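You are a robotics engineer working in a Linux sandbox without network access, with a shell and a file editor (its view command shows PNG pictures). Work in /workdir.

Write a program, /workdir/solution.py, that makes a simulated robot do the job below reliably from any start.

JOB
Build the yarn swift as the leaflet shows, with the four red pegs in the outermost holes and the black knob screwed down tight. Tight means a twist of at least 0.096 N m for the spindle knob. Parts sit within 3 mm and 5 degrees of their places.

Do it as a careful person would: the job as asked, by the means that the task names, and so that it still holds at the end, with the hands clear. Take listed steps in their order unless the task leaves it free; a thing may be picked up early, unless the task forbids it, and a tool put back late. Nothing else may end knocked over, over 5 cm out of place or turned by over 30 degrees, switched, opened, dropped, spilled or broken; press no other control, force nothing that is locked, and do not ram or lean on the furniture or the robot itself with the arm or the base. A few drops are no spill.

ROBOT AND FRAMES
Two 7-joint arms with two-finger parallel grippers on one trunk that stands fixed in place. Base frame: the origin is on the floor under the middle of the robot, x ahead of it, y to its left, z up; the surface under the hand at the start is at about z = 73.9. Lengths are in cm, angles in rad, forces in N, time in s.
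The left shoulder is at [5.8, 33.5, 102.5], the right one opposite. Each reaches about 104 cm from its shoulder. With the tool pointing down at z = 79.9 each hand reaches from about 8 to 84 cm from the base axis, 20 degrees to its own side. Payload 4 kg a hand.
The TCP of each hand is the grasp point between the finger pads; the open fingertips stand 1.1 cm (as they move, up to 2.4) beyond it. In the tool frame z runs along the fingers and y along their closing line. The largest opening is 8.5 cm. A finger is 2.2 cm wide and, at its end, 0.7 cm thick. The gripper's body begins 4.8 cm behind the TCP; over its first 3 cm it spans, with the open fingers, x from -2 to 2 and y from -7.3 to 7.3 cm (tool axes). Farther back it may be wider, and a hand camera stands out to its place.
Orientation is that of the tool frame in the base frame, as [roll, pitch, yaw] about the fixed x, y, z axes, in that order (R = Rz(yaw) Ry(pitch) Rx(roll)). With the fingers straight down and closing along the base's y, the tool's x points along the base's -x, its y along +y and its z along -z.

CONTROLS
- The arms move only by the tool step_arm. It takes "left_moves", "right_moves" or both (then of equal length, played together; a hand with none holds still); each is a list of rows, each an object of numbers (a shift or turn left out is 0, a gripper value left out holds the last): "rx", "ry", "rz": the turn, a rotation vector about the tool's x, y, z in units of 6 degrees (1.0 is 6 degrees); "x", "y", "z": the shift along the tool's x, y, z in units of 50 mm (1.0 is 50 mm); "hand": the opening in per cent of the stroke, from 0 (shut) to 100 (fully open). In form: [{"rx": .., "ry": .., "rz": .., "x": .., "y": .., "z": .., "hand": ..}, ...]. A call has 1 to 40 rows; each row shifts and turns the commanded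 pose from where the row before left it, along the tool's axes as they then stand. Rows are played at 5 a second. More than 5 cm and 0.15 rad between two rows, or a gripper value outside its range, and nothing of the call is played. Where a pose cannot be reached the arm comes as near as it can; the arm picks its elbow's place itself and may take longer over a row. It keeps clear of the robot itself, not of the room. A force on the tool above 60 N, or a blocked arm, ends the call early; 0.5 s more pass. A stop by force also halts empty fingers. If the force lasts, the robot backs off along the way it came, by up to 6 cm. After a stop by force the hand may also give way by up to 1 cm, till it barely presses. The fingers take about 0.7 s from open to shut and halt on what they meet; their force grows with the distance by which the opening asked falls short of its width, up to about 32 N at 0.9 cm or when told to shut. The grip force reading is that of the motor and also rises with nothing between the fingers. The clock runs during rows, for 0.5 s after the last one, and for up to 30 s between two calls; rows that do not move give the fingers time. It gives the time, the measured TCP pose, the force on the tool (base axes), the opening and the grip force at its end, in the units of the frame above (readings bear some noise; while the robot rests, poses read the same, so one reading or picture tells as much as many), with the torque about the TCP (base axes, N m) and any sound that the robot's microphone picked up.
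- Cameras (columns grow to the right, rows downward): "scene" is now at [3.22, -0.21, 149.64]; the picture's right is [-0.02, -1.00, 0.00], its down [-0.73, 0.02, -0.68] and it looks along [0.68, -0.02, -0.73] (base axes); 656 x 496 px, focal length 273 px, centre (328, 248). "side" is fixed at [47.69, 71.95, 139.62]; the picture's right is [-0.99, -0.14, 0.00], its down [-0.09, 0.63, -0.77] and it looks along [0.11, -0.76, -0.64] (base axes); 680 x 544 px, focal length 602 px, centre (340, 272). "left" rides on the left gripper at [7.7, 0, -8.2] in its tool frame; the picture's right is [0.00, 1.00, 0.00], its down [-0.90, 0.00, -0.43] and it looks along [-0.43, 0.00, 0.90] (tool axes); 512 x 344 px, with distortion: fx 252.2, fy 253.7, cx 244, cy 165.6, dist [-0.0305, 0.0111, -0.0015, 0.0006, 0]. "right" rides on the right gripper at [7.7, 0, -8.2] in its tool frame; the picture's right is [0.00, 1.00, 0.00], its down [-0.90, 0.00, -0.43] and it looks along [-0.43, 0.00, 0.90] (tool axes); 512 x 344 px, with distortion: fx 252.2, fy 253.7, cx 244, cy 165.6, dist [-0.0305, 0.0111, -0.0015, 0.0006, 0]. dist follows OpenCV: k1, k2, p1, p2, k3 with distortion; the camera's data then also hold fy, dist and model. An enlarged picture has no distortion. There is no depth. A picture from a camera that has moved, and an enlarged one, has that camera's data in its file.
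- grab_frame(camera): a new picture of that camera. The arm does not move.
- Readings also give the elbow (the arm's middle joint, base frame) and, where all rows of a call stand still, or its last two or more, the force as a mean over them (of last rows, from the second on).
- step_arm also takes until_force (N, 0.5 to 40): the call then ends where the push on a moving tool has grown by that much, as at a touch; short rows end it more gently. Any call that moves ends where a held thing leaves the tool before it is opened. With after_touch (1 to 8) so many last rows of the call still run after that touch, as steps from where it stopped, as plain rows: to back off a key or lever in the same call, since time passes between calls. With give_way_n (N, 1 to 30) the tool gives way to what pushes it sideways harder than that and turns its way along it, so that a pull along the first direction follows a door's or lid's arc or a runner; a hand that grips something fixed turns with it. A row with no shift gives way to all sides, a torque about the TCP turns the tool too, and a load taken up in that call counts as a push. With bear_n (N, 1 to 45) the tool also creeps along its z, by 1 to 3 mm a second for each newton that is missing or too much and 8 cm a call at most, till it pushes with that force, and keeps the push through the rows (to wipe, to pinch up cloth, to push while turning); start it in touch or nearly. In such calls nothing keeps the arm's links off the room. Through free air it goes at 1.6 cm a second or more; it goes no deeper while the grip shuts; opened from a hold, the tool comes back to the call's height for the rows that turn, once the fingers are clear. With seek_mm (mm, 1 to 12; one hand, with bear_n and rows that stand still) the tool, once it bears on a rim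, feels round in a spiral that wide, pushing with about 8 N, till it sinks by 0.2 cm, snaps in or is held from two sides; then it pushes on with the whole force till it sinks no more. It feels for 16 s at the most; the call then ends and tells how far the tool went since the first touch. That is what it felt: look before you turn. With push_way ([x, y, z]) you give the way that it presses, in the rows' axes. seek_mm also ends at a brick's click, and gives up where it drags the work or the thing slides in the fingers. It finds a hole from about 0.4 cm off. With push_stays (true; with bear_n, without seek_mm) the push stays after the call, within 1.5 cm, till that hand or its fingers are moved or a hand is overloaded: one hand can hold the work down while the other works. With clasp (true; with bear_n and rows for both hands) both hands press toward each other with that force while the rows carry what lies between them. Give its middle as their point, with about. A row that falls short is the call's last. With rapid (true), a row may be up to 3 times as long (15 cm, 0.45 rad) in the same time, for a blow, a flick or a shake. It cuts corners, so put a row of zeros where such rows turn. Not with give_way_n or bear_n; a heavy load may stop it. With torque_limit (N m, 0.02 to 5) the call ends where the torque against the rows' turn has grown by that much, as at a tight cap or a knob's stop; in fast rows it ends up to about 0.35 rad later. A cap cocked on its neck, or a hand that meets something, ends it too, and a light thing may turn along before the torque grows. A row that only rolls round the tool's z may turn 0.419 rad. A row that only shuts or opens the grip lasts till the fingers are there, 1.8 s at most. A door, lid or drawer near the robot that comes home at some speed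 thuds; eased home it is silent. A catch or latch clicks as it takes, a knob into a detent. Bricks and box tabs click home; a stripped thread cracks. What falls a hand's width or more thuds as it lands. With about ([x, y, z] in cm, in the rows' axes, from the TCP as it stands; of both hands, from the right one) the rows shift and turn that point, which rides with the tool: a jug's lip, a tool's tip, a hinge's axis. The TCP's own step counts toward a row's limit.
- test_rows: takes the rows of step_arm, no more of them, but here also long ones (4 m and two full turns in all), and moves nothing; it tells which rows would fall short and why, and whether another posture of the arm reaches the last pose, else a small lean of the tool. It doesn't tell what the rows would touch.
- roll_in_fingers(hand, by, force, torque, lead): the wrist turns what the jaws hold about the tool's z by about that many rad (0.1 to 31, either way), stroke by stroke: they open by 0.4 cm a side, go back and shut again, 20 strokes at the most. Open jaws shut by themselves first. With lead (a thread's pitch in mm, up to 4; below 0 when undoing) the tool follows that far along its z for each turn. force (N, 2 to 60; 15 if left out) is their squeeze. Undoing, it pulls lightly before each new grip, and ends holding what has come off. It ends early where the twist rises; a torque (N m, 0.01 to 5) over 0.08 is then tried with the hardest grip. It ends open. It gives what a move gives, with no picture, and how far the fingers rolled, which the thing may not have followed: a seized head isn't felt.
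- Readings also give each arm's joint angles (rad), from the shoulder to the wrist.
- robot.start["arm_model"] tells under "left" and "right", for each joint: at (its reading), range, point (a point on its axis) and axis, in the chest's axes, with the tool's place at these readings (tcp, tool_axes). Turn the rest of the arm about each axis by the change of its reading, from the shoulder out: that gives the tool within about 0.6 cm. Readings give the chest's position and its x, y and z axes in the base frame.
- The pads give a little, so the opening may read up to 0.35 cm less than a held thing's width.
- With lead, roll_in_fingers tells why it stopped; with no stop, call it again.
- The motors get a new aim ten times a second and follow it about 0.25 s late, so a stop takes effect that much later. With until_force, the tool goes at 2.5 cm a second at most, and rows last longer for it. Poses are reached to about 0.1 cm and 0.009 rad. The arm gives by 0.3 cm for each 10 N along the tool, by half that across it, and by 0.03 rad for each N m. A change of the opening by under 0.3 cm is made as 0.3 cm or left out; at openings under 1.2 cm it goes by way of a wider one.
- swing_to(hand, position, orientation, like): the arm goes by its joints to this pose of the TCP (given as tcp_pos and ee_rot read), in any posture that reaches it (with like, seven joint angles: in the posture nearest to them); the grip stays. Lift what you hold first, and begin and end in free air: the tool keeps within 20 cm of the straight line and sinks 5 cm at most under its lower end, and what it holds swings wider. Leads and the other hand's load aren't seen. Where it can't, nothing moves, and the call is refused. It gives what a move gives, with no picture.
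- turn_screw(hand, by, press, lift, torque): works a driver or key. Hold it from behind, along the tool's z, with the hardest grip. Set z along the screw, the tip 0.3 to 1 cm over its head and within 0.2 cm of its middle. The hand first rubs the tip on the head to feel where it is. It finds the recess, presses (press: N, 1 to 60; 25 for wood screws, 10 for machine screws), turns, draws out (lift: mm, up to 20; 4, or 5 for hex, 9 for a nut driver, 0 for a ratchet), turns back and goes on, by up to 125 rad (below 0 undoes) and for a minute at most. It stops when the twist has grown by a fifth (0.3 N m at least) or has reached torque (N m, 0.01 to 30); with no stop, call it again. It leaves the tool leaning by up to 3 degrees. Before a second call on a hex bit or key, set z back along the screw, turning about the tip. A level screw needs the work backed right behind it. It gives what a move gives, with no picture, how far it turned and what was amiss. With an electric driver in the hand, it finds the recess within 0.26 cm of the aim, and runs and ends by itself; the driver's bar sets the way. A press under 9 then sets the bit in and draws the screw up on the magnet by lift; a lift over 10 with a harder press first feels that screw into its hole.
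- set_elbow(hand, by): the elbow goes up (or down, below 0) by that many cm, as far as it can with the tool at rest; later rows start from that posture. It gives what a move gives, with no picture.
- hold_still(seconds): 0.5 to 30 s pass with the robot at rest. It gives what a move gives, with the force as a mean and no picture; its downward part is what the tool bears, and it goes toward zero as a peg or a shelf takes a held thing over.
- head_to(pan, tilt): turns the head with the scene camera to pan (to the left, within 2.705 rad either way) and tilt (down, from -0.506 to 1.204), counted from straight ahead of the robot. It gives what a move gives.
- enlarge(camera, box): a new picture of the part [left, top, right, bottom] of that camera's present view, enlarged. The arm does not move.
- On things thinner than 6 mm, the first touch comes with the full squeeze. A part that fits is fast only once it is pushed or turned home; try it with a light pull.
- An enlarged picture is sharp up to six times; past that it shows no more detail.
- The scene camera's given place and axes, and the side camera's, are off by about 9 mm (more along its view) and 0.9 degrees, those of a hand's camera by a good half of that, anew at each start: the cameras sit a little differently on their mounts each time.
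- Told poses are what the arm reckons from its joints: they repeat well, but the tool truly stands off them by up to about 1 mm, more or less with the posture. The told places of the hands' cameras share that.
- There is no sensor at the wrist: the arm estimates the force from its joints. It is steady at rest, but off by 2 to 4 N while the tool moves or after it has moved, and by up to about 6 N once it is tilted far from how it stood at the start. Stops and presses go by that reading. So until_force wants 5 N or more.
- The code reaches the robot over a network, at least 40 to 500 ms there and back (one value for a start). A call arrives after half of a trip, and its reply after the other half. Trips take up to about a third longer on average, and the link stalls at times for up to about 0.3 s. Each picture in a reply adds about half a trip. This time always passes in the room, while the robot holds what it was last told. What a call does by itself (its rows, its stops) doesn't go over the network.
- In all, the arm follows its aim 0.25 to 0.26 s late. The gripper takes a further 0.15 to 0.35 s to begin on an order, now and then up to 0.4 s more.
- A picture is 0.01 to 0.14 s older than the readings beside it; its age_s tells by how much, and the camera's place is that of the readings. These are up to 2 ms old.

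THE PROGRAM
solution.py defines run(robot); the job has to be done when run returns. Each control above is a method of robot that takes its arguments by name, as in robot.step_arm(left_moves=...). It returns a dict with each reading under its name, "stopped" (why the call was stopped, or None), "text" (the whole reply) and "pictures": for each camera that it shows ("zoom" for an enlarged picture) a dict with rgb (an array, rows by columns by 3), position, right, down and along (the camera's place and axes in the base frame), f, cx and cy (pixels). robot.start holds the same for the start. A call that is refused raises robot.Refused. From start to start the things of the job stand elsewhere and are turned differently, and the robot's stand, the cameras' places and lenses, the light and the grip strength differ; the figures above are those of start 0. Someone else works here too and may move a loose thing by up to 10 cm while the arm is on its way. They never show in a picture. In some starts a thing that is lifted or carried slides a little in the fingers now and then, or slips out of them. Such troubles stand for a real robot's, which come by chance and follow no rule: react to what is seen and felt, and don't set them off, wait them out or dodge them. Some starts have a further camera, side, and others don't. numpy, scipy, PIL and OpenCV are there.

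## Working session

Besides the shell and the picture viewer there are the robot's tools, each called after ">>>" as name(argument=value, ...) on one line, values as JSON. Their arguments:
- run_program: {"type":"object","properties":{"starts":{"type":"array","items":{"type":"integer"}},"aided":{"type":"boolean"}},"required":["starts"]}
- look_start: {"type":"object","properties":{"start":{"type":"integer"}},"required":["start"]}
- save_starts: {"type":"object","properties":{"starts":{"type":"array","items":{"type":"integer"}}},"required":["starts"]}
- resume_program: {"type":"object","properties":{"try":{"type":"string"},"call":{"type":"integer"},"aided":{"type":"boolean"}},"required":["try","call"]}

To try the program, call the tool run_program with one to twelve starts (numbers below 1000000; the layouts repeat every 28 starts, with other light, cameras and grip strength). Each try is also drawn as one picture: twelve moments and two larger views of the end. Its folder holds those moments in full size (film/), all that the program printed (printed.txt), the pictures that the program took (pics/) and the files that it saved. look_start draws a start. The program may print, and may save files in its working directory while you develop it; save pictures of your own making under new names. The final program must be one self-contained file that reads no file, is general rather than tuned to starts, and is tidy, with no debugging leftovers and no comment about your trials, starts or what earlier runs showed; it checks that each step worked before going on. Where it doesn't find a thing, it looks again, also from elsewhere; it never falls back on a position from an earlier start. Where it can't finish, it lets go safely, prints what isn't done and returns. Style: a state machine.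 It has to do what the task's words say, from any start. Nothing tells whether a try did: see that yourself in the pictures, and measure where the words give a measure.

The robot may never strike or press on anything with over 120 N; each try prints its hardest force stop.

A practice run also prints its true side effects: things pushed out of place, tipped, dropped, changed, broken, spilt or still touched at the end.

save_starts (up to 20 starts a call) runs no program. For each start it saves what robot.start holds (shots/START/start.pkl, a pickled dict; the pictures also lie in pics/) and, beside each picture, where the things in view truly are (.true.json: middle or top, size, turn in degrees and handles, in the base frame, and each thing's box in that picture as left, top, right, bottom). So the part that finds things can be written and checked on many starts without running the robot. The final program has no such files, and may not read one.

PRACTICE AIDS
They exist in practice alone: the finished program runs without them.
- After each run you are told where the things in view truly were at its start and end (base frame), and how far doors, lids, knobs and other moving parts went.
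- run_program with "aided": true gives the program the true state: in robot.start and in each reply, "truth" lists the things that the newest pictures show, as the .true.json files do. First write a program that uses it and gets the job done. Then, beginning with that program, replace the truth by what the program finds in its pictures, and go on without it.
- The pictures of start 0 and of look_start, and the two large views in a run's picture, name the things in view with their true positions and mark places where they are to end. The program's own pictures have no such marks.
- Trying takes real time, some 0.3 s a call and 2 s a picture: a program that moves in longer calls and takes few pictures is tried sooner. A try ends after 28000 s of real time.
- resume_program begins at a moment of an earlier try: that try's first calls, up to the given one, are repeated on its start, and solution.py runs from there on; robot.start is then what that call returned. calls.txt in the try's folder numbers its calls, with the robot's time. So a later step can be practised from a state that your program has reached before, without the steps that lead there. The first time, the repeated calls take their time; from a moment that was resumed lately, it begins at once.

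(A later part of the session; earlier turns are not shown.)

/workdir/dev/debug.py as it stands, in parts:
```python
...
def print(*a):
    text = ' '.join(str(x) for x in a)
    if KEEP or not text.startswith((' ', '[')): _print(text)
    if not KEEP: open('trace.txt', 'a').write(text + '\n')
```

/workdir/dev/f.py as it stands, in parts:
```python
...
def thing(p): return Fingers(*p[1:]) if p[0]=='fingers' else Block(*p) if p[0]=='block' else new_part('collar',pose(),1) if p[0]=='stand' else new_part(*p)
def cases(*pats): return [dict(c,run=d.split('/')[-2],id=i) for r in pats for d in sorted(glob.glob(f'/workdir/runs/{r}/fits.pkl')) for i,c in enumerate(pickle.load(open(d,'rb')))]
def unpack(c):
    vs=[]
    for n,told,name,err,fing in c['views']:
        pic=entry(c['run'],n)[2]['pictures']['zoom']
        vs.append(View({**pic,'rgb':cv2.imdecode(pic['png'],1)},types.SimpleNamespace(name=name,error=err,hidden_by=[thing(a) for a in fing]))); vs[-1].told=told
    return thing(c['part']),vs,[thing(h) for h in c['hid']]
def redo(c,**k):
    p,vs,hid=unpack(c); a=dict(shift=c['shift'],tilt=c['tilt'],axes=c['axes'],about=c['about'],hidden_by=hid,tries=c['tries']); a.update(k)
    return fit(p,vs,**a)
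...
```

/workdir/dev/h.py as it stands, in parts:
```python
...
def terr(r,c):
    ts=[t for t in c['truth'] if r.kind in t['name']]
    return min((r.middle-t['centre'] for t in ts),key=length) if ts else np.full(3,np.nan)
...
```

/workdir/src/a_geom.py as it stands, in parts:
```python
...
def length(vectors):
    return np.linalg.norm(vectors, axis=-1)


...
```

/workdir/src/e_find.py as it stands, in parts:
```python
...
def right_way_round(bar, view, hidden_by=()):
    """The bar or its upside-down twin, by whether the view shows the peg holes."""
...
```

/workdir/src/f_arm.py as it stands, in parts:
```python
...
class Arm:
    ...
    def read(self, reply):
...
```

```bash
cd /workdir && sed -n 1,330p src/k_*.py
```

```text
# ---------------------------------------------------------------- the job

MAT_HEIGHT = 74.5  # a first guess, until the hand cameras have measured it
KNOB_TORQUE = 0.15  # N m
HEADROOM = 19  # at this height over the mat a hand is clear of all parts
MOST_ENTRIES, MOST_STEPS, MOST_SETBACKS = 6, 50, 25


class State(enum.Enum):
    CALIBRATE, SURVEY, CHOOSE, FETCH, LINE_UP, INSERT, SEAT, VERIFY, TIGHTEN, END = range(10)
    DETOUR, PUSH, TURN_OVER, SET_DOWN, RECOVER = range(10, 15)


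class Builder:
    """The state machine: each state is the method of its name, which returns the next state."""

    def __init__(self, robot):
        self.robot, self.head = robot, Camera(robot, "scene")
        self.arms = [Arm(robot, "left"), Arm(robot, "right")]
        self.scene, self.calibrated = Scene(None), False
        self.arm, self.name = self.arms[0], "foot"  # the hand at work and its part
        self.spot = None  # that part's goal on the mat, if it is not to go on its seat yet
        self.unchecked, self.checked = set(), set()  # seats that need a close look, and that have just had one
        self.fetches, self.entries = 0, 0  # tries at bringing that part, and at getting it into its seat
        self.watcher, self.steps, self.setbacks = None, 0, 0

    def run(self):
        state = State.CALIBRATE
        while state is not State.END and self.setbacks <= MOST_SETBACKS and self.steps <= MOST_STEPS:
            try:
                state = getattr(self, state.name.lower())()
            except (Setback, self.robot.Refused) as trouble:
                print(f"{state.name.lower()}: {trouble}")
                state, self.setbacks = State.RECOVER, self.setbacks + 1
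        self.stand_down()
        undone = [f"seating the {name}" for name in self.scene.waiting()]
        undone += [] if self.scene.tight else ["tightening the knob"]
        print("Not done: " + ", ".join(undone) if undone else "The yarn swift is built.")

    # ------------------------------------------------------------ states

    def calibrate(self):
        """Measures the cameras' errors, the kit's scale and the mat's height on the two arms of the kit."""
        self.rest()
        self.robot.head_to(pan=0.0, tilt=0.85)
        self.head.error = np.eye(4)
        whole = self.head.look()
        self.scene = Scene(Tray(whole, MAT_HEIGHT))
        rough = [bar.at(pose(whole.on_plane(whole.project(bar.place), MAT_HEIGHT), turn(UP * bar.heading)))
                 for bar in self.bars_from_afar(whole)]
        bars = [self.calibrate_arm(arm, bar) for arm, bar in zip(self.arms, rough)]
        scale, height = np.mean([(bar.scale, bar.place[2]) for bar in bars], axis=0)
        self.scene.scale = scale
        self.rest()
        whole = self.head.look()
        calibrate_head(whole, self.bars_from_afar(whole), bars)
        self.scene, self.calibrated = Scene(Tray(whole, height), scale, bars), True
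        return State.SURVEY

    def survey(self):
        """With the hands clear, looks whether all is as it was left, and searches for what is missing."""
        self.rest()
        whole = self.head.look()
        with contextlib.suppress(Setback):  # a tray that is partly hidden is taken to be where it was
            self.scene.note_tray(Tray(whole, self.scene.tray.centre[2]))
        if "pale" in self.scene.seated:
            self.find_cross(whole)
        else:
            self.confirm("foot")
            self.look_for(["foot"], self.head, whole)
        scene, tray = self.scene, self.scene.tray
        for name in SEATS:
            if name not in self.unchecked | self.checked:
                self.confirm(name)
        if self.unchecked and "foot" in scene.loose:
            self.arm, self.name, self.spot = self.arms[self.setbacks % 2], min(self.unchecked), None
            return State.VERIFY
        self.look_for(scene.missing(), self.head, whole)
        across, swing = tray.half[1] * level(tray.heading + np.pi / 2), (0, 50, -50, 100, -100)[self.setbacks % 5]
        for arm, side in itertools.product(self.arms, (0.15, 0.75)):
            if scene.missing() and self.aim(arm, tray.centre + arm.sign * side * across, swing * DEG, -25 * DEG, 38):
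                self.look_for(scene.missing(), arm.camera, arm.camera.look())
        self.rest()
        if scene.missing():
            raise Setback("not found: " + ", ".join(scene.missing()))
        if not scene.block:
            scene.note_block()
        return State.CHOOSE

    def choose(self):
        """Settles the next step, in the leaflet's order."""
        scene, foot, self.spot = self.scene, self.scene.loose["foot"], None
        self.steps, self.checked = self.steps + 1, set()
        if not scene.seated:
            spot = best_spot(self.arms, scene.tray, foot, scene.things("foot"))
            if length(spot - foot.place) > 1 or not foot.upright:
                self.name, self.spot = "foot", foot.at(pose(spot))
                return State.FETCH
        if "knob" in scene.seated and not scene.tight:
            self.name = "knob"
            return State.TIGHTEN
        if not scene.waiting():
            return State.END
        self.name = scene.waiting()[0]
        if self.name == "pale":
            scene.cross_heading = best_cross(self.arms, scene.tray, foot.place, scene.scale, scene.things())[1]
        if kind_of(self.name) == "peg":
            self.pair_peg_and_hole()
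        return State.FETCH if self.route().way() else State.DETOUR

    def detour(self):
        """Looks closely at a part that no hand can take straight to its seat, and settles how to get it there."""
        middle = self.scene.loose[self.name].middle
        self.arm = self.nearest_arm(middle)
        if self.aim(self.arm, middle, 0, -20 * DEG, 28):
            self.sight()
        self.rest()
        if self.route().way():
            return State.FETCH
        self.spot = self.route().stopover()
        return State.FETCH if self.spot else State.PUSH

    def push(self):
        """Makes room round a part that no hand can take: turns the cross, or slides the part away."""
        push, self.arm, stances = self.route().push(self.steps)
        self.arm.grip(0)
        self.travel(self.arm, stances[0].shifted(UP * 4))
        self.reach_for(stances[0])
        self.scene = push.scenes[-1]
        self.arm.move(*stances, stances[-2], step=0.35, touch=12)
        self.travel(self.arm, self.arm.stance.shifted(UP * 7))
        return State.SURVEY

    def fetch(self):
        """Goes over the part, looks until it is seen to keep still, and takes it."""
        self.fetches, self.entries = self.fetches + 1, 0
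        for _ in range(6):
            before = self.scene.loose[self.name]
            self.arm, grasp = self.best_grasp()
            self.arm.grip(opening_for(before))
            self.travel(self.arm, grasp.shifted(UP * 7))
            part = self.sight()
            turned = min(nearest(part.headings() - grasp.heading, 0), key=abs)
            if length(part.middle - before.middle) < 0.3 and abs(turned) < 0.2 and part.axis @ before.axis > 0.98:
                break
        else:
            raise Setback(f"the {self.name} does not keep still")
        arm = self.arm
        place = part.middle + turn(UP * turned) @ (grasp.place - before.middle)
        self.reach_for(Stance(place, grasp.heading + turned, grasp.lean))
        if isinstance(part, Bar):  # a grip would not tell that an arm was moved along its length
            sure(settle(part, [arm.camera.look()], 0.2, self.scene.things(self.name)))
        arm.take(part)
        self.scene.forget(self.name)
        arm.check_load()
        return State.TURN_OVER if part.overturned else State.SET_DOWN if self.spot else State.LINE_UP

    def turn_over(self):
        """Passes an overturned arm of the kit to the other hand, which takes it from another side."""
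        giver, taker, self.spot = self.arm, self.free_arm(), None
        meeting = np.array([50.0, 0.0, self.scene.tray.centre[2] + HEADROOM])
        self.travel(giver, giver.stance.at_least(meeting[2] - 6))
        self.travel(giver, Stance(meeting, np.pi, 0.0))
        self.measure_load()
        along, bank = giver.held.pose[:3, 0], giver.sign * (90 if giver.held.axis[2] < -0.7 else 45) * DEG
        spin = turn(-AHEAD * bank) @ turn(np.cross(along, AHEAD * np.sign(along[0])))
        giver.move(Stance.of(pose(meeting, spin @ giver.tool[:3, :3]), np.pi))
        grasp = Stance(giver.held.middle - AHEAD * BAR_GRIP, np.pi, 0.0, bank)
        grasp = grasp.advanced(GRIPS[self.name][2] - fingertip(BAR_WIDTH))
        taker.grip(opening_for(giver.load) + 1)
        taker.move(grasp.advanced(-14), step=4.0)
        taker.move(grasp, step=0.5, touch=12)
        taker.take(giver.held)
        self.arm, other = (taker, giver) if taker.holds() else (giver, taker)
        other.load = None
        other.grip(opening_for(self.arm.load))
        other.move(other.stance.advanced(-14))
        self.rest(but=self.arm)
        self.arm.move(Stance(meeting, np.pi, 0.0))
        views = self.measure_load()
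        self.arm.held = right_way_round(self.arm.held, views[0])
        if self.arm.held.overturned:
            raise Setback(f"the {self.name} arm is not yet right side up")
        return State.LINE_UP

    def set_down(self):
        """Carries the load to its spot on the mat and lets go."""
        self.travel(self.arm, self.best_placing())
        with contextlib.suppress(Setback):  # a load that is not seen clearly is set down as it was reckoned
            self.measure_load()
        stance = self.best_placing()
        self.travel(self.arm, stance)
        self.arm.move(stance, step=0.3, touch=8)
        self.let_go()
        self.sight()
        self.fetches = 0
        return State.SURVEY

    def line_up(self):
        """Carries the load to its seat and, seen from above and from the side, holds it just over the mouth."""
        self.entries += 1
        if self.entries > MOST_ENTRIES:
            raise Setback(f"the {self.name} does not go in")
        arm, stance = self.arm, self.best_placing()
        over = stance.shifted(UP * (SEATS[self.name].depth + 1.2))
        self.travel(arm, self.clear_of_hole(over) if arm.load.kind == "peg" else over)
        self.watcher = watcher = self.post_watcher()
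        watcher.agree_on(self.measure(watcher.base))
        for gap in (1.2, 0.35):
            goal = self.goal()
            stance = Planner.placing(arm, arm.load, goal.moved(watcher.mouth - goal.place), stance.heading)
            arm.move(stance.at_least(arm.stance.place[2]), stance.shifted(UP * gap), step=0.7)
            watcher.follow()
        if arm.load.kind == "peg":
            arm.align(watcher.axis)
            watcher.follow()
        other_aim = 0.06 * level(self.entries * np.pi / 2) * (self.entries > 2)
        for _ in range(10):
            if arm.trim(watcher.aside + other_aim):
                watcher.follow()
        return State.INSERT

    def insert(self):
        """Lowers the load a millimetre at a time until it is seen to go in; from a rim it backs off."""
        watcher = self.watcher
        lowered, step = watcher.entered, 0.1
        while step > 0 or lowered > -0.3:
            self.arm.nudge(-UP * step)
            watcher.follow()
            lowered += step
            if watcher.entered > 0.3:
                return State.SEAT
            if watcher.pressed > 0.06 or lowered - watcher.entered > 0.3:
                step = -0.2
        return State.LINE_UP

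    def seat(self):
        """Sets the load home and lets go."""
        depth = SEATS[self.name].depth * self.scene.scale
        if self.arm.load.kind != "peg":
            self.slide_down_spindle(depth)
        elif not self.sink_peg(depth):
            return State.LINE_UP
        self.unchecked.add(self.name)
        self.let_go()
        self.fetches = 0
        return State.VERIFY

    def verify(self):
        """Looks closely whether a part sits on its seat."""
        scene, name, goal = self.scene, self.name, self.goal()
        height = self.post_watcher().height_of(goal)
        self.unchecked.remove(name)
        if height < np.inf:
            self.checked.add(name)
            scene.forget(name)
            scene.loose[name] = goal.moved(UP * height)
        elif goal.kind == "peg":
            scene.forget(name)
        if height > 0.25:
            raise Setback(f"the {name} is not seated")
        scene.note_seated(name)
        return State.SURVEY

    def tighten(self):
        """Screws the knob down until the twist rises, and looks whether it went down."""
        scene = self.scene
        self.arm = arm = self.nearest_arm(self.goal().place)

        def grasp():
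            return self.planner(self.goal()).grasp(arm, arm.inward(self.goal().place), 0, self.goal())

        self.rest(but=arm)
        arm.grip(opening_for(self.goal()))
        self.travel(arm, grasp().shifted(UP * 5))
        scene.loose["foot"] = sure(settle(scene.loose["foot"], [arm.camera.look()], 0.4, scene.things("foot"), 0.1))
        self.reach_for(grasp())
        for _ in range(5):
            stopped = arm.read(self.robot.roll_in_fingers(hand=arm.side, by=31, force=15, torque=KNOB_TORQUE,
                                                          lead=10 * THREAD_PITCH))["stopped"]
            if stopped:
                break
        self.travel(arm, grasp().shifted(UP * 8))
        height = self.post_watcher().height_of(self.goal())
        if not height < 0.25:
            scene.forget("knob")
        if not (height < -THREAD_LENGTH / 2 and "twist" in (stopped or "")):
            raise Setback("the knob is not tight")
        scene.tight = True
        return State.SURVEY

    def recover(self):
        """After a setback: sets a load down, or notes its loss, and begins anew from what is seen."""
        arm = self.arm
        arm.wait(1.5)
        self.rest(but=arm)
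        if arm.load and not self.spot:
            if arm.holds():
                self.spot = next(filter(self.placings, self.scene.spots(self.name, arm.held.place)), None)
                if self.spot:
                    return State.SET_DOWN
            elif length((arm.held.place - self.goal().place)[:2]) < 1.5:
                self.unchecked.add(self.name)
        if arm.load:
            self.put_down()
            if self.name not in self.unchecked:
                self.scene.forget(self.name)
        return State.SURVEY if self.calibrated else State.CALIBRATE

    def stand_down(self):
        """Sets down whatever is still held and takes the hands clear."""
        try:
            if self.arm.load:
                self.put_down()
            self.rest()
        except (Setback, self.robot.Refused) as trouble:
            print(f"The hands may not be clear: {trouble}")

    # ------------------------------------------------------------ choosing

    def goal(self):
        """The part at work, posed where it is to go."""
        return self.spot or self.scene.goal(self.name)

    def free_arm(self):
        return self.arms[self.arm is self.arms[0]]

    def nearest_arm(self, point):
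```

```bash
cd /workdir && sed -n 331,600p src/k_*.py; cat dev/x_drop.py; cat dev/f.py; cat dev/debug.py; cat dev/mk.sh
```

```text
        return min(self.arms, key=lambda arm: arm.span(point))

    def planner(self, part):
        return Planner(self.scene.obstacles(self.name), part)

    def route(self):
        return Route(self.arms, self.scene, self.name, self.spot)

    def placings(self, goal):
        return self.planner(goal).placings(self.arm, self.arm.load, goal, self.arm.stance.heading)

    def best_grasp(self):
        """The best way to take the part; another one each time once that has failed twice."""
        way = self.route().way(skip=3 * max(0, self.fetches - 2) % 10)
        if not way:
            raise Setback(f"no hand can take the {self.name} where it is to go")
        self.rest(but=way[0])
        return way

    def best_placing(self):
        for _, stance in self.placings(self.goal())[:8]:
            if self.arm.can_pass(stance.shifted(UP * 6), stance):
                return stance
        raise Setback(f"the hand cannot set the {self.name} down")

    def clear_of_hole(self, over):
        """A stance beyond the hole, in which the peg does not hide it from the hand's camera."""
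        arm, rim = self.arm, self.goal().world(ring(1.1, TENON, 12))
        for ahead in np.arange(1.5 + 6 * abs(over.lean), 14):
            stance = over.shifted(1.3 * UP + ahead * level(over.heading))
            if not arm.load.hides(arm.mount[:3, 3], carried(np.linalg.inv(stance.tool), rim)).any():
                break
        return stance

    def pair_peg_and_hole(self):
        """Takes the farther hole of an arm first, so that no peg is reached over, and the easiest peg for it."""
        scene, loose, waiting = self.scene, self.scene.loose, self.scene.waiting()
        arm = self.nearest_arm(loose[self.name].place)
        holes = [name for name in waiting if SEATS[name].base == SEATS[self.name].base]
        self.name = max(holes, key=lambda name: arm.span(scene.on_seat(name).place))
        peg = min(waiting, key=lambda name: Route(self.arms, scene, name, self.goal()).cost())
        loose[self.name], loose[peg] = loose[peg], loose[self.name]

    # ------------------------------------------------------------ moving

    def travel(self, arm, goal):
        """Goes up, across and down, no higher than things on the way require; stays clear above the goal."""
        hand = np.vstack([gripper_skin(arm.opening)] + ([arm.load.shape] if arm.load else []))
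        margin, obstacles = 1.2 if isinstance(arm.load, Turned) else 2.2, self.scene.obstacles()

        def clear_height(stance):
            rise = obstacles.rise(carried(stance.tool, hand), margin)
            return stance.place[2] + rise if rise else 0

        height = max(map(clear_height, [arm.stance, *arm.stance.way_to(goal, 1.5, 0.07)]))
        if arm.load and height > arm.stance.place[2]:
            arm.move(arm.stance.at_least(min(height, arm.stance.place[2] + 2)), step=0.15)
        legs = arm.raised(arm.stance, height), arm.raised(goal, height), goal.at_least(clear_height(goal))
        for stance, touch in zip(legs, (None, None, 12 if arm.load else None)):
            if length(np.subtract(stance.tool, arm.tool)).max() > 0.1:
                arm.move(stance, step=2.5 if arm.load else 4.0, touch=touch)

    def reach_for(self, grasp):
        arm = self.arm
        arm.move(grasp.at_least(arm.stance.place[2] - 1), grasp, step=0.5, touch=12)
        if length(arm.stance.place - grasp.place) > 0.5:
            raise Setback(f"the hand met something above the {self.name}")

    def slide_down_spindle(self, depth):
        """Goes down, and a little to each side where the load catches on the end of the thread."""
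        arm = self.arm
        home = arm.stance.shifted(UP * (self.watcher.entered - depth))
        for attempt in range(12):
            there = home.shifted(0.1 * level(attempt * 135 * DEG) * (attempt > 0))
            arm.move(there.at_least(arm.stance.place[2] - 0.1), there, step=0.5, touch=8 + attempt)
            if arm.stance.place[2] - home.place[2] < (0.12 if attempt < 3 else 0.3):
                return
        raise Setback(f"the {self.name} sticks on the spindle")

    def sink_peg(self, depth):
        """Lowers a peg in line with its hole till it just bears on the level arm; False if it does not get there."""
        watcher = self.watcher
        for attempt in range(35):
            gap, pressed = depth - watcher.entered, watcher.pressed
            if pressed > -0.1 and gap < (0.1 + 0.008 * attempt if pressed > 0.04 else -0.1):
                return True
            if watcher.entered < 0.1:
                break
            step = -0.1 if pressed > 0.15 else 0.2 if gap - pressed > 0.25 else 0.1
            aside = watcher.aside * (pressed > 0.04 or length(watcher.aside) > 0.06) / 2
            self.arm.align(watcher.axis, aside - UP * step)
            watcher.follow()
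        return False

    def put_down(self):
        """Lowers the load, if it is still there, onto whatever is under it, and lets go."""
        arm = self.arm
        if arm.holds():
            drop = (arm.held.shape[:, 2] - self.scene.obstacles().ground(arm.held.shape)).min()
            arm.play(arm.rows([arm.stance.shifted(-UP * max(drop, 0))], 0.5, 0.13), touch=8)
        self.let_go()

    def let_go(self):
        """Opens the fingers gently and rises off the part."""
        arm = self.arm
        self.scene.loose[self.name], arm.load = arm.held, None
        arm.grip(*(opening_for(self.scene.loose[self.name]) - np.array([1.8, 1.45, 1.1, 0.4])))
        self.travel(arm, arm.stance.shifted(UP * 8))

    def rest(self, but=None):
        mat = self.scene.tray.centre[2] if self.scene.tray else MAT_HEIGHT
        for arm in self.arms:
            if arm is not but and length(arm.stance.place - arm.rest.place) > 3:
                arm.retire(mat + HEADROOM)

    def aim(self, arm, point, swing, lean, distance):
        """Points the hand's camera at a point from well above all parts; False if the arm cannot."""
        heading, height = arm.inward(point) + swing, self.scene.tray.centre[2] + (HEADROOM if self.calibrated else 13)
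        stances = (arm.standing(point - tool_axes(heading, lean) @ carried(arm.mount, UP * distance), heading, lean)
                   .at_least(height) for lean in np.arange(lean, 1, 2 * DEG))
        stance = next((stance for stance in stances if arm.bend(stance) > arm.LEAST_BEND), None)
        self.rest(but=arm)
        if not (stance and arm.reaches(stance, 0) and arm.can_pass(stance)):
            return False
        arm.move(stance, step=4.0)
        return True

    def post_watcher(self):
        """Sends the free hand to where it sees the seat from the side, across the line of the other's sight."""
        arm, seat, scene = self.arm, SEATS[self.name], self.scene
        free, mouth = self.free_arm(), seat.mouth(scene.part(seat.base))
        stances = lookouts(free, mouth, arm.stance.heading, scene.tray, scene.things(self.name))
        stance = next(filter(free.can_pass, stances[:12]), None)
        if not stance:
            raise Setback(f"the {free.side} hand finds no place to watch from")
        free.grip(WIDE_OPEN)
        self.travel(free, stance)
        return Watcher(free.camera, arm, scene, self.name)

    # ------------------------------------------------------------ looking

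    def bars_from_afar(self, whole):
        """The two bars as they fit the uncalibrated head's pictures, from left to right."""
        bars = []
        for kind in ("pale", "dark"):
            for middle, heading in patches(kind, whole, self.scene.tray, [], 3):
                bar = Bar(kind, pose(middle - UP * PATCHES[kind][2], turn(UP * heading)), self.scene.scale)
                view = self.head.look(bar.shape)
                bar = fit_whole_bar(bar, view, (0.7, 0.7, 2.5), view.frame[:3, :3])
                if bar.quality > SURE:
                    bars.append(bar)
                    break
            else:
                raise Setback(f"the {kind} arm is not in sight")
        return sorted(bars, key=lambda bar: -bar.place[1])

    def calibrate_arm(self, arm, rough):
        """Looks at a bar from several sides, which gives the camera's error and the bar's place and scale."""
        arm.camera.error = np.eye(4)
        self.aim(arm, rough.middle, nearest(rough.heading + np.pi / 2 - arm.inward(rough.middle), 0, np.pi),
                 -20 * DEG, 38)
        view = arm.camera.look()
        first = sure(fit_whole_bar(rough, view, (0.8, 1.5, 1.3), rough.pose[:3, :3]))
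        seen = [Edges(first, view, ()).match(0.06)]
        bar = first = first.at(pose(first.place, turn(UP * first.heading)))
        end = min(Bar.holes[[1, 4]], key=lambda hole: abs(arm.span(bar.world(hole)) - 45))
        for point, swing, lean in ((end, 0, -35), (end, -100, 0), (end, 0, 12), (end, 100, 0), (end * 0, 0, -15)):
            if self.aim(arm, bar.world(point), swing * DEG, lean * DEG, 23):
                view = arm.camera.look(around(bar.world(point), 5))
                sighting = fit(bar, [view], (0.8, 0.8, 1), np.array([0.7, 0.7, 1.5]) * DEG, about=bar.world(point))
                if sighting.quality > SURE:
                    seen.append(Edges(sighting, view, ()).match(0.06))
                    bar = calibrate_hand(arm.camera, seen, first)
        if len(seen) < 5 or bar.quality < 0.7:
            raise Setback(f"the {arm.side} camera's views of the {bar.kind} arm do not agree")
        return bar

    def confirm(self, name):
        """Looks with the head whether a loose part is still there, or whether a peg stands in its hole."""
        scene = self.scene
        if name in scene.loose or kind_of(name) == "peg" and scene.tight:
            part, others = scene.loose.get(name) or scene.on_seat(name), scene.things(name)
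            view = self.head.look(part.shape)
            seen = settle(part, [view], 0.5, others, 0.2 if name in scene.loose else 0.5)
            if seen.quality < SURE:
                if name in scene.seated:
                    self.unchecked.add(name)
                elif view.shows(part.shape, others).mean() > 0.4:
                    scene.forget(name)
            elif name not in scene.loose:
                scene.note_seated(name)
            elif length(seen.middle - part.middle) > 0.6:
                scene.loose[name] = scene.tray.surfaced(seen, view.eye)

    def find_cross(self, whole):
        """Looks with the head where the swift stands, how its arms have turned, and whether the dark one is tipped."""
        hub = self.scene.part("pale").place

        def sighting(scene, name, shift, tilt):
            bar, view = scene.part(name), self.head.look(scene.part("pale").world(ring(BAR_LENGTH / 2, BAR_HEIGHT)))
            return fit(bar, [view], (shift, shift / 2, 0.25), np.array(tilt) * DEG, bar.pose[:3, :3],
                       hidden_by=scene.things(name))

        def guesses():
            yield hub, self.scene.cross_heading, 0.5
            for spot, heading in patches("pale", whole, self.scene.tray, [], 3):
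                yield hub, heading, 0.5
                yield whole.on_plane(whole.project(spot), hub[2] + BAR_HEIGHT), heading, 2.0

        pale = sure(likeliest(sighting(self.scene.with_cross(place, heading), "pale", shift, (0.5, 1, 3))
                              for place, heading, shift in guesses()))
        self.scene = self.scene.with_cross(pale.place, pale.heading)
        if self.scene.tight:
            dark = sighting(self.scene, "dark", 0.4, (0.3, 2.5, 1))
            self.scene.dark_tip = -np.arcsin(dark.pose[2, 0]) if dark.quality > SURE else self.scene.dark_tip

    def look_for(self, names, camera, whole):
        scene = self.scene
        for name in names:
            if name in scene.missing():
                part = search(camera, whole, kind_of(name), scene)
                scene.loose.update({name: part} if part else {})

    def sight(self):
        """Measures the part at work from where the hand stands, and follows it if it was moved."""
        scene, camera = self.scene, self.arm.camera
        part = scene.loose.pop(self.name)
        views = [camera.look(), camera.look(part.close_up)]
        seen = settle(part, views, 0.6, scene.things(), 0.5)
        if seen.quality < SURE:
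            hidden = views[0].shows(part.world(part.focus), scene.things()).mean() < 0.4
            seen = part if hidden else search(camera, views[0], part.kind, scene)
        if not seen:
            scene.doubted.append(part.middle)
            raise Setback(f"the {self.name} is not where it was")
        scene.loose[self.name] = scene.tray.surfaced(seen, views[0].eye)
        return scene.loose[self.name]

    def measure_load(self):
        """Measures how the load sits in the fingers; returns the views."""
        arm, held = self.arm, self.arm.held
        views = [arm.camera.look(), arm.camera.look(held.world(held.focus))]
        tipped = 1 if held.kind in ("collar", "knob") else 4
        arm.held = sure(likeliest(fit(held, views, (0.25 * play, 0.1, 0.3 * play),
                                      np.array([0.5, tipped * play, 0.7]) * DEG, arm.tool[:3, :3], arm.stance.place,
                                      self.scene.things()) for play in (1, 3)))
        return views

    def measure(self, base):
        """Measures the load and, in the same pictures, the base that it is to go on; returns the base."""
        seat = SEATS[self.name]
        views = [*self.measure_load(), self.arm.camera.look(around(seat.mouth(base), 2))]
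        tilt = np.array([0.3, 0.3, 1]) * DEG * isinstance(base, Bar)
        return sure(fit(base, views, (0.4, 0.4, 0.15), tilt, about=seat.mouth(base),
                        hidden_by=[self.arm.held, *self.scene.things(seat.base)]))


def run(robot):
    Builder(robot).run()

# ---- DEV: fault injection, to practise the recovery from a lost load
DROP_P = dict(foot=0.6, collar=0.4, pale=0.45, dark=0.45, knob=0.4, peg=0.2)
DROP = dict(left=None, done=set())
def prelude(B):
    global RNG
    RNG = np.random.default_rng(int(B.robot.start['pictures']['scene']['rgb'].astype(int).sum()) + globals().get('SEED', 0))
_fetch = Builder.fetch
def _fetch2(self):
    DROP['left'] = None
    r = _fetch(self)
    if self.name not in DROP['done'] and RNG.random() < DROP_P[kind_of(self.name)]:
        DROP['left'] = RNG.uniform(2, (2 if self.name == 'foot' else 8) + length((self.goal().place - self.arm.held.place)[:2]))
    DROP['done'].add(self.name)
    return r
Builder.fetch = _fetch2
_pw = Builder.post_watcher
def _pw2(self):
    DROP['left'] = None
    return _pw(self)
Builder.post_watcher = _pw2
_play = Arm.play
def _play2(self, rows, touch=None):
    if self.load and DROP['left'] is not None and not touch:
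        for k, r in enumerate(rows):
            DROP['left'] -= 5 * length([r['x'], r['y'], r['z']])
            if DROP['left'] < 0 and k < 38:
                DROP['left'] = None
                rows = [dict(r) for r in rows[:k + 1]]
                rows[max(0, k - 1)]['hand'] = float(100 * (self.opening + 0.8) / WIDE_OPEN)
                self.step(rows + [row()] * 2); self.step([{'hand': 0}])
                print(f'INJECTED DROP {self.load.kind} at {self.stance.place} call {len(REC.log) - 1}')
                self.check_load()
                raise Setback('still held after the injected drop')
    return _play(self, rows, touch)
Arm.play = _play2
"""f.py RUN ids...: draws the recorded fits (a trailing r: refit with the present source). exec me for cases()/redo()."""
exec(open('/workdir/dev/h.py').read()); np.set_printoptions(precision=2)
import functools
@functools.lru_cache(3)
def chunk(run_,k): return pickle.load(open(f'/workdir/runs/{run_}/log{k:02d}.pkl','rb'))
def entry(run_,n): return chunk(run_,n//150)[n%150]
def thing(p): return Fingers(*p[1:]) if p[0]=='fingers' else Block(*p) if p[0]=='block' else new_part('collar',pose(),1) if p[0]=='stand' else new_part(*p)
def cases(*pats): return [dict(c,run=d.split('/')[-2],id=i) for r in pats for d in sorted(glob.glob(f'/workdir/runs/{r}/fits.pkl')) for i,c in enumerate(pickle.load(open(d,'rb')))]
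def unpack(c):
    vs=[]
    for n,told,name,err,fing in c['views']:
        pic=entry(c['run'],n)[2]['pictures']['zoom']
        vs.append(View({**pic,'rgb':cv2.imdecode(pic['png'],1)},types.SimpleNamespace(name=name,error=err,hidden_by=[thing(a) for a in fing]))); vs[-1].told=told
    return thing(c['part']),vs,[thing(h) for h in c['hid']]
def redo(c,**k):
    p,vs,hid=unpack(c); a=dict(shift=c['shift'],tilt=c['tilt'],axes=c['axes'],about=c['about'],hidden_by=hid,tries=c['tries']); a.update(k)
    return fit(p,vs,**a)
def show(cs,again=False,cols=3,W=640,last=False,**k):
    ims=[];lb=[]
    for c in cs:
        p,vs,hid=unpack(c); r=redo(c,**k) if again else thing(c['res'])
        for v in vs[-1:] if last else vs: ims.append(draw(v,[r],hid,k=2 if W>700 else 1)); lb.append(f"{c['run']} #{c['id']} [{c['n']}] {c['who']} {r.kind} q{r.quality or c['q']:.2f}")
    mont(ims,min(cols,len(ims)),W=W,labels=lb)
if sys.argv[0].endswith('/f.py'):
    C=cases(sys.argv[1]); show([C[int(x)] for x in sys.argv[2:] if x.isdigit()],'r' in sys.argv,last='l' in sys.argv)


# ================================================================ DEV ONLY
import pickle, time, sys
np.set_printoptions(precision=2, suppress=True, linewidth=200)
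class Rec:
    def __init__(s, robot):
        s.r, s.start, s.Refused, s.log, s.truth, s.t = robot, robot.start, robot.Refused, [], robot.start.get('truth', []), 0
        s.keep('start', {}, robot.start)
    def keep(s, name, kw, reply):
        q = dict(reply)
        q['pictures'] = {} if KEEP or name not in ('start', 'enlarge') else {k: {**{a: b for a, b in p.items() if a != 'rgb'}, 'png': cv2.imencode('.png', p['rgb'])[1]} for k, p in reply.get('pictures', {}).items()}
        s.log.append((name, kw, q))
    def __getattr__(s, name):
        def call(**kw):
            try: reply = getattr(s.r, name)(**kw)
            except s.Refused as x:
                s.log.append((name, kw, {'refused': str(x), 'text': ''})); raise
            s.keep(name, kw, reply); s.t = reply.get('time_s', s.t)
            if reply.get('pictures'): s.truth = reply.get('truth', [])
            n = len(s.log) - 1
            if name == 'test_rows':
                if 'every row' not in reply['text']: print(f'   [{n}] test_rows:', reply['text'][:130].replace('\n', ' / '))
            elif reply.get('stopped') or 'heard' in reply.get('text', '') or name in ('roll_in_fingers', 'swing_to'):
                side = 'left' if 'left_moves' in kw or kw.get('hand') == 'left' else 'right'
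                print(f'   [{n}] {name} t={s.t}', (reply.get('stopped') or '')[:90], [l for l in reply['text'].split('\n') if l.startswith(('heard', 'fingers rolled'))], reply.get(side + '_tcp_pos'), reply.get(side + '_wrist_force'), reply.get(side + '_width'))
            return reply
        return call
REC = None
FITS = []
LASTQ = []
_fit = fit
_vi, _fi = View.__init__, Fingers.__init__
def _v(s, p, c): _vi(s, p, c); s.n = len(REC.log) - 1
def _f(s, t, o): _fi(s, t, o); s.args = (t, float(o))
View.__init__, Fingers.__init__ = _v, _f
def fit(part, views, shift, tilt=(0, 0, 0), axes=np.eye(3), about=None, hidden_by=(), tries=3):
    args = (shift, tilt, axes, about, hidden_by, tries)
    r = _fit(part, views, *args)
    who = sys._getframe(1).f_code.co_name
    k = 1
    while who in ('settle', '<genexpr>', 'first_clear'): k += 1; who = sys._getframe(k).f_code.co_name
    ts = [t for t in REC.truth if part.kind in t['name']]
    out, e = '', 0
    if ts:
        t = min(ts, key=lambda t: length(r.middle - t['centre'])); e = length(r.middle - t["centre"])
        out = f'err {r.middle - t["centre"]} tilt {np.degrees(np.arccos(min(1, r.axis[2]))):.1f}/{t["tilt"]}'
        if isinstance(r, Bar): out += f' dyaw {np.degrees(nearest(r.heading - t["yaw"] * DEG, 0, np.pi)):.1f}'
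    P = lambda p: (p.kind, p.pose.copy(), p.scale) if isinstance(p, Part) else ('fingers', *p.args)
    FITS.append(dict(n=len(REC.log) - 1, who=who, part=P(part), res=P(r), q=r.quality, shift=shift, tilt=tilt, axes=axes, about=about, hid=[P(h) for h in hidden_by], tries=tries, truth=REC.truth,
                     views=[(v.n, v.told.copy(), v.camera.name, v.camera.error.copy(), [P(h) for h in v.hidden_by]) for v in views]))
    LASTQ.append(r.quality)
    quiet = (who in ('candidates', 'fit_whole_bar') and r.quality < 0.55) or (who in ('confirm', 'follow', 'calibrate_arm', 'fit_whole_bar') and r.quality > 0.75 and (e < 0.6 or who != 'confirm'))
    if not quiet:
        print(f'   [{len(REC.log) - 1}] #{len(FITS) - 1} {who} {views[0].camera.name[0]} {part.kind} q{r.quality:.2f} moved {r.middle - part.middle} {out}')
    return r
KEEP = False
STATES = []
def traced(cls, name):
    f = getattr(cls, name)
    def g(self, *a):
        if name.upper() in State.__members__:
            print(f'[{len(REC.log) - 1}] t={REC.t} {name.upper()} {self.name} {self.arm.side}' + (f' spot {self.spot.place} axis {self.spot.axis}' if self.spot else ''))
            if self.calibrated and name not in ('insert', 'seat') and not KEEP:
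                STATES.append((len(REC.log) - 1, name, plain(dict(scene=self.scene, name=self.name, spot=self.spot, arm=self.arms.index(self.arm), head=self.head.error, arms=[(a.camera.error, a.load, a.mount) for a in self.arms]))))
        r = f(self, *a)
        if name == 'best_grasp': print(f'   grasp {r[0].side} {r[1].place} h{np.degrees(r[1].heading - r[0].inward(r[1].place)):.0f} l{np.degrees(r[1].lean):.0f}')
        if name == 'best_placing': print(f'   placing {r.place} h{np.degrees(r.heading - self.arm.inward(r.place)):.0f} l{np.degrees(r.lean):.0f}')
        if name == 'post_watcher': d = r.mouth - r.camera.told[:3, 3]; print(f'   watcher {length(d):.0f} cm, {np.degrees(nearest(bearing(d) - self.arm.stance.heading - np.pi / 2, 0, np.pi)):.0f} deg')
        if name == 'follow':
            h = self.arm.stance.heading
            print(f'   [{len(REC.log) - 1}] #{len(FITS) - 1} way {(self.aside + UP * self.entered) @ turn(UP * h)} tcpz {self.arm.tool[2, 3]:.2f} pressed {self.pressed:.2f} tip {np.degrees(self.arm.held.axis @ turn(UP * h))[:2].round(1)} q{np.array(LASTQ[-1 - isinstance(self.base, Bar):])}')
        if name == 'calibrate_arm': print(f'   => q{r.quality:.2f} scale {r.scale:.3f} err {a[0].camera.error[:3, 3]} {np.degrees(turn_vector(a[0].camera.error[:3, :3]))}', [(round(t['size'][0] / 42, 3), r.middle - t['centre']) for t in REC.truth if r.kind in t['name']])
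        if name == 'height_of': print(f'   => height over seat {r:.2f}')
        return r
    setattr(cls, name, g)
def plain(x):
    if isinstance(x, Part): return ('#part', x.kind, x.pose.tolist(), float(x.scale))
    if isinstance(x, (Scene, Tray)): return ('#obj', type(x).__name__, plain(x.__dict__))
    if isinstance(x, np.ndarray): return ('#arr', x.tolist())
    if isinstance(x, np.generic): return x.item()
    if isinstance(x, dict): return {k: plain(v) for k, v in x.items()}
    return [plain(v) for v in x] if isinstance(x, (list, tuple)) else x
def unplain(x):
    if isinstance(x, tuple):
        if x[0] == '#part': return (Block if x[1] == 'block' else new_part)(x[1], np.array(x[2]), x[3]) if x[1] != 'stand' else None
        if x[0] == '#arr': return np.array(x[1])
        o = object.__new__(globals()[x[1]])
        if x[1] == 'Scene': o.__init__(None)
        o.__dict__.update(unplain(x[2])); return o
    if isinstance(x, dict): return {k: unplain(v) for k, v in x.items()}
    return [unplain(v) for v in x] if isinstance(x, list) else x
for _n in [s.name.lower() for s in State if s.name != 'END'] + ['best_grasp', 'best_placing', 'post_watcher', 'calibrate_arm']: traced(Builder, _n)
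traced(Watcher, 'follow'); traced(Watcher, 'height_of')
RESUME = None
def run(robot):
    global REC, B
    if RESUME:
        robot.start.setdefault('pictures', {}).update({k: {**p, 'rgb': np.zeros(p['shape'], np.uint8)} for k, p in RESUME[2].items()})
    REC = Rec(robot)
    try:
        B = Builder(REC)
        if RESUME:
            d = unplain(RESUME[1]); B.scene, B.name, B.spot, B.arm, B.head.error, B.calibrated = d['scene'], d['name'], d['spot'], B.arms[d['arm']], d['head'], True
            for a, (a.camera.error, a.load, a.mount) in zip(B.arms, d['arms']): a.read(robot.start)
            B.head.look()
            B.calibrate = lambda: State[RESUME[0].upper()]
        if 'prelude' in globals(): prelude(B)
        B.run()
    except Exception:
        import traceback; print(traceback.format_exc())
    finally:
        if not KEEP:
            pickle.dump(STATES, open('states.pkl', 'wb')); pickle.dump(FITS, open('fits.pkl', 'wb'))
            for i in range(0, len(REC.log), 150): pickle.dump(REC.log[i:i + 150], open(f'log{i // 150:02d}.pkl', 'wb'))
_print = print
def print(*a):
    text = ' '.join(str(x) for x in a)
    if KEEP or not text.startswith((' ', '[')): _print(text)
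    if not KEEP: open('trace.txt', 'a').write(text + '\n')
#!/bin/sh
# mk.sh [dev [extra files]] : builds solution.py
cd /workdir; cat src/[a-y]_*.py > solution.py
if [ "$1" = dev ]; then shift; cat dev/debug.py "$@" >> solution.py; fi
python3 -m py_compile solution.py && wc -l solution.py
```

```bash
cd /workdir && cat dev/h.py dev/st.py dev/mc.py dev/tt.py dev/res.py; ls runs | tail -30; du -sh runs; df -h /workdir | tail -1; ls runs/027_start9
```

```text
import sys,glob,os,pickle,time,json; sys.path.insert(0,'/workdir/dev')
from lg import *
src=''.join(open(f).read() for f in sorted(glob.glob('/workdir/src/[a-y]_*.py')))
open('/workdir/dev/_all.py','w').write(src)
exec(compile(src,'/workdir/dev/_all.py','exec'))
def tr(e,k): return [t for t in e['truth'] if k in t['name']]
def tscale(L):
    return [t for e in L for t in e['truth'] if 'arm' in t['name']][0]['size'][0]/42
def tpart(t,k,s):
    c=np.array(t['centre']); c[2]-=t['size'][2]/2
    return new_part(k,pose(c,turn(UP*t['yaw']*DEG)),s)
def draw(view,parts,hidden_by=(),g=0.8,k=1):
    im=(255*(np.clip(view.rgb,0,255)/255)**g).astype(np.uint8)
    if k!=1: im=cv2.resize(im,None,fx=k,fy=k)
    for p in parts:
        E=Edges(p,view,hidden_by)
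        if not len(E.points): continue
        E.match(0.06); ok=E.found&(abs(E.errors(p))<2)
        for (u,v),o in zip((E.pixels+.5)*k-.5,ok): cv2.circle(im,(int(round(u*16)),int(round(v*16))),12,(0,255,0) if o else (255,0,255),-1,cv2.LINE_AA,4)
    return im
RUNS=sorted([r.split('/')[-1] for r in glob.glob('/workdir/runs/01[02]_*')], key=lambda s:int(s.split('start')[1]))
def shot_truth(s):
    T={}
    for f in glob.glob(f'/workdir/shots/{s}/pics/*.true.json'):
        for t in json.load(open(f))['things']: T[t['name'],tuple(t['centre'])]=t
    return dict(truth=list(T.values()))
import types
def fit_case(c):
    vs=[]
    for pic,name,err,fing in c['views']:
        vs.append(View({**pic,'rgb':cv2.imdecode(pic['png'],1)},types.SimpleNamespace(name=name,error=err,hidden_by=[Fingers(*a) for a in fing])))
    return new_part(*c['part']),vs,[new_part(*h) for h in c['hid']]
def terr(r,c):
    ts=[t for t in c['truth'] if r.kind in t['name']]
    return min((r.middle-t['centre'] for t in ts),key=length) if ts else np.full(3,np.nan)
def cases(*runs): return [dict(c,run=r,id=i) for r in runs for i,c in enumerate(pickle.load(open(f'/workdir/dev/fits_{r}.pkl','rb')))]
"""exec me: state(run, call) -> Builder with the recorded state and a robot that can do nothing"""
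exec(open('/workdir/dev/h.py').read()); np.set_printoptions(precision=2,suppress=True,linewidth=200)
_d=open('/workdir/dev/debug.py').read(); exec(_d[_d.index('def unplain'):_d.index('for _n in')])
class Dummy:
    Refused=KeyError
    start=pickle.load(open('/workdir/shots/0/start.pkl','rb'))
    def test_rows(s,**k): return {'text':'every row is in reach'}
def builder():
    B=Builder(Dummy()); B.calibrated=True
    for a in B.arms: a.stance=a.rest; a.camera.told=a.rest.tool@a.mount
    return B
def states(run_): return pickle.load(open(f'/workdir/runs/{run_}/states.pkl','rb'))
def state(s):
    B=builder(); d=unplain(s[2]); B.scene,B.name,B.spot,B.arm=d['scene'],d['name'],d['spot'],B.arms[d['arm']]
    return B
"""mc.py KIND N: share of dropped parts for which there is a plan"""
exec(open('/workdir/dev/p1.py').read().split("if __name__")[0]); np.set_printoptions(precision=1,suppress=True)
import collections
def wrist(arm,st):
    R=st.tool[:3,:3];v=st.place-31*R[:,2]-arm.shoulder;d=length(v);u=v/d;up=UP-u*u[2];up/=length(up)
    a=(42.1**2-31.45**2+d*d)/2/d;h=np.sqrt(max(0,42.1**2-a*a));ft=((d-a)*u-h*up)/31.45@R
    return d,np.arccos(np.clip(ft[2],-1,1)),np.arctan2(ft[1],ft[0])
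def ok(arm,st):
    d,q6,q7=wrist(arm,st); r=st.heading-arm.inward(st.place)
    return d<73 and q6<2.0 and (abs(r)<1.2 or abs(q7)<2.85 and np.sign(q7)==np.sign(r))
CALLS=[0]
def cp(arm,*sts): CALLS[0]+=1; return all(ok(arm,s) for s in sts)
Arm.can_pass=cp
def drop(B,rng):
    S=B.scene;p=S.loose[B.name];g=B.goal()
    low=Obstacles(S.tray,[t for t in S.things(B.name,*S.seated)])
    while True:
        at=p.place+rng.random()*(g.place-p.place)+rng.normal(size=3)*(6 if p.kind=='peg' else 4)
        A=attitudes(p.kind,0); axes,h=A[1] if p.kind=='peg' else A[rng.choice([0,0,1,-1])]
        at[2]=min(S.tray.floor(at),S.tray.centre[2]); axes=turn(UP*rng.random()*7)@axes
        q=p.at(pose(at+(UP*h-axes[:,2]*p.height/2)*S.scale,axes)); m=S.tray.margin(q.shape)
        if low.beside(q.shape).min()>0 and (m.min()>0 or m.max()<-RIM_WIDTH and rng.random()<0.5) and m.min()>-12: return q
if sys.argv[0].endswith('mc.py'):
  kind=sys.argv[1]; rng=np.random.default_rng(1); T=collections.Counter()
  for it in range(*map(int,sys.argv[2].split(':'))):
    n=it%20; B=world(n); f=f'/workdir/dev/cache/{kind}{n}.pkl'
    if not os.path.exists(f): dry(B,None,kind); pickle.dump((B.scene,B.name),open(f,'wb'))
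    B.scene,B.name=pickle.load(open(f,'rb')); S=B.scene; B.spot=None; rng=np.random.default_rng(it)
    if kind=='peg':
        for k in range(rng.integers(4)): S.forget(B.name); S.seated.append(B.name); B.choose()
    S.loose[B.name]=q=drop(B,rng); out=[]; t0=time.time(); CALLS[0]=0
    try:
        for _ in range(10):
            st=B.choose()
            if st is State.END or not B.name.startswith(kind) or st is State.TIGHTEN: break
            if st.name=='PUSH': P=B.route().push(len(out))[0]; out.append('turn' if P.name=='pale' else 'push'); B.scene=S=P.scenes[-1]; continue
            if B.spot: S.loose[B.name]=B.spot; out.append('stop')
            else: S.forget(B.name); S.seated.append(B.name)
        else: out.append('LOOP')
    except Setback as x: out.append('FAIL'+'')
    T[' '.join(out)]+=1
    if 'v' in sys.argv or out and out[-1][0] in 'FL':
        d=q.middle-S.loose['foot'].place
        print(it,n,out,'at',q.middle[:2],'hub',(d@turn(UP*S.cross_heading))[:2],'axis',(q.axis@turn(UP*S.cross_heading)),'margin %.1f'%S.tray.margin(q.shape).min(),'%.1fs'%(time.time()-t0),CALLS,flush=True)
  print(T)
"""tt.py RUN FROM TO [names]: tcp, force and truth per call"""
import sys,pickle,glob,numpy as np
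L=[e for f in sorted(glob.glob(f'/workdir/runs/{sys.argv[1]}/log*.pkl')) for e in pickle.load(open(f,'rb'))]
names=sys.argv[4:] or ['peg','arm']
last=None
for i in range(int(sys.argv[2]),min(len(L),int(sys.argv[3])+1)):
    n,kw,q=L[i]
    side='left' if 'left_moves' in kw or 'left' in (kw.get('hand'),kw.get('camera')) else 'right'
    if n=='test_rows': continue
    print(i,n,side[0],q.get('time_s'),q.get(side+'_tcp_pos'),q.get(side+'_wrist_force'),q.get(side+'_width'),(q.get('stopped') or '')[:60],list(q.get('pictures',{})),[l for l in q['text'].split('\n') if 'heard' in l])
    T=[(t['name'],t['centre'],t['yaw'],t['tilt']) for t in q.get('truth',[]) if any(k in t['name'] for k in names)]
    if T and T!=last:
        for t in T: print('       ',*t)
        last=T
"""res.py RUN CALL [state]: writes dev/_resume.py, to be appended by mk.sh dev dev/_resume.py"""
import sys,pickle,cv2,numpy as np
d=f'/workdir/runs/{sys.argv[1]}'; n=int(sys.argv[2])
S=[s for s in pickle.load(open(d+'/states.pkl','rb')) if s[0]==n and s[1] in (sys.argv[3:] or [s[1]])][0]
P={k:{**{a:np.asarray(p[a]).tolist() for a in('position','right','down','along','f','cx','cy')},'shape':cv2.imdecode(p['png'],1).shape} for k,p in pickle.load(open(d+'/log00.pkl','rb'))[0][2]['pictures'].items() if k!='zoom'}
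open('/workdir/dev/_resume.py','w').write(f'RESUME = {(S[1],S[2],P)!r}\n'); print(S[:2])
025_start34
025_start38
025_start43
025_start44
025_start46
025_start47
025_start8
026_start0
026_start1
026_start11
026_start12
026_start15
026_start30
026_start33
026_start38
026_start46
026_start7
026_start8
026_start9
027_start0
027_start1
027_start10
027_start12
027_start15
027_start18
027_start19
027_start3
027_start4
027_start6
027_start9
15G	runs
/dev/vda        252G   17G   65G  21% /
calls.txt
film
film.png
fits.pkl
log00.pkl
log01.pkl
log02.pkl
log03.pkl
log04.pkl
log05.pkl
pics
printed.txt
solution.py
states.pkl
trace.txt
```

```bash
cd /workdir && cat > dev/c1.py <<'EOF'
import sys; A=sys.argv[1:]; sys.argv=['x']
exec(open('/workdir/dev/f.py').read())
import collections
R=collections.defaultdict(list)
rng=np.random.default_rng(0)
for run_ in A:
    C=[c for c in cases(run_) if c['part'][0] in ('pale','dark') and c['q']>0.5]
    cnt=collections.Counter()
    for c in C:
        key=(c['who'],c['views'][0][2]=='scene')
        cnt[key]+=1
        if c['who']=='follow' and rng.random()>0.12: continue
        r=redo(c); old=thing(c['res'])
        p,vs,hid=unpack(c)
        flip=[right_way_round(r,v,hid) is not r for v in vs]
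        d=length(r.middle-old.middle)
        R[key].append((c['q'],r.quality,length(terr(old,c)),length(terr(r,c)),d))
        if flip[0] or r.quality<c['q']-0.08 or d>0.15 and c['who'] not in('fit_whole_bar',): print(run_,c['id'],c['who'],c['part'][0],vs[0].camera.name,'q %.2f->%.2f d %.2f'%(c['q'],r.quality,d),flip,terr(old,c),terr(r,c),flush=True)
for k,v in R.items():
    v=np.array(v); print(k,len(v),'mean',np.nanmean(v,0).round(3),'minq',v[:,:2].min(0))
EOF
(timeout 550 python3 dev/c1.py 026_start0 026_start1 026_start11 026_start33 > /tmp/a.txt 2>&1 &) ; timeout 550 python3 dev/c1.py 026_start38 026_start46 026_start7 026_start8 > /tmp/b.txt 2>&1; sleep 5; cat /tmp/a.txt /tmp/b.txt
```

```text
('<genexpr>', True) 80 mean [0.88 0.88 2.69 2.69 0.  ] minq [0.69 0.69]
('<genexpr>', False) 40 mean [0.85 0.85 2.19 2.19 0.  ] minq [0.63 0.63]
('calibrate_arm', False) 40 mean [0.99 0.99 0.45 0.45 0.  ] minq [0.96 0.96]
('confirm', True) 26 mean [0.98 0.98 0.09 0.09 0.  ] minq [0.96 0.96]
('sight', False) 9 mean [0.99 0.99 0.09 0.09 0.  ] minq [0.98 0.98]
('fetch', False) 9 mean [0.99 0.99 0.09 0.09 0.  ] minq [0.96 0.96]
('measure', False) 25 mean [0.97 0.97 0.1  0.1  0.  ] minq [0.92 0.92]
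('follow', False) 40 mean [0.95 0.95 0.12 0.12 0.  ] minq [0.9 0.9]
('height_of', False) 8 mean [0.98 0.98 0.2  0.2  0.  ] minq [0.92 0.92]
('sighting', True) 54 mean [0.98 0.98 0.11 0.11 0.  ] minq [0.94 0.94]
('__init__', False) 33 mean [0.95 0.95 0.17 0.17 0.  ] minq [0.89 0.89]
('identify', True) 1 mean [0.99 0.99 0.18 0.18 0.  ] minq [0.99 0.99]
('<genexpr>', True) 80 mean [0.87 0.87 3.24 3.24 0.  ] minq [0.67 0.67]
('<genexpr>', False) 39 mean [0.84 0.84 2.24 2.24 0.  ] minq [0.61 0.61]
('calibrate_arm', False) 39 mean [0.99 0.99 0.54 0.54 0.  ] minq [0.94 0.94]
('confirm', True) 26 mean [0.97 0.97 0.12 0.12 0.  ] minq [0.94 0.94]
('sight', False) 8 mean [0.98 0.98 0.11 0.11 0.  ] minq [0.98 0.98]
('fetch', False) 8 mean [0.98 0.98 0.11 0.11 0.  ] minq [0.93 0.93]
('measure', False) 24 mean [0.96 0.96 0.1  0.1  0.  ] minq [0.9 0.9]
('follow', False) 37 mean [0.97 0.97 0.11 0.11 0.  ] minq [0.91 0.92]
('height_of', False) 8 mean [0.97 0.97 0.17 0.17 0.  ] minq [0.94 0.94]
('sighting', True) 56 mean [0.96 0.96 0.11 0.11 0.  ] minq [0.89 0.89]
('__init__', False) 32 mean [0.95 0.95 0.12 0.12 0.  ] minq [0.77 0.77]
```

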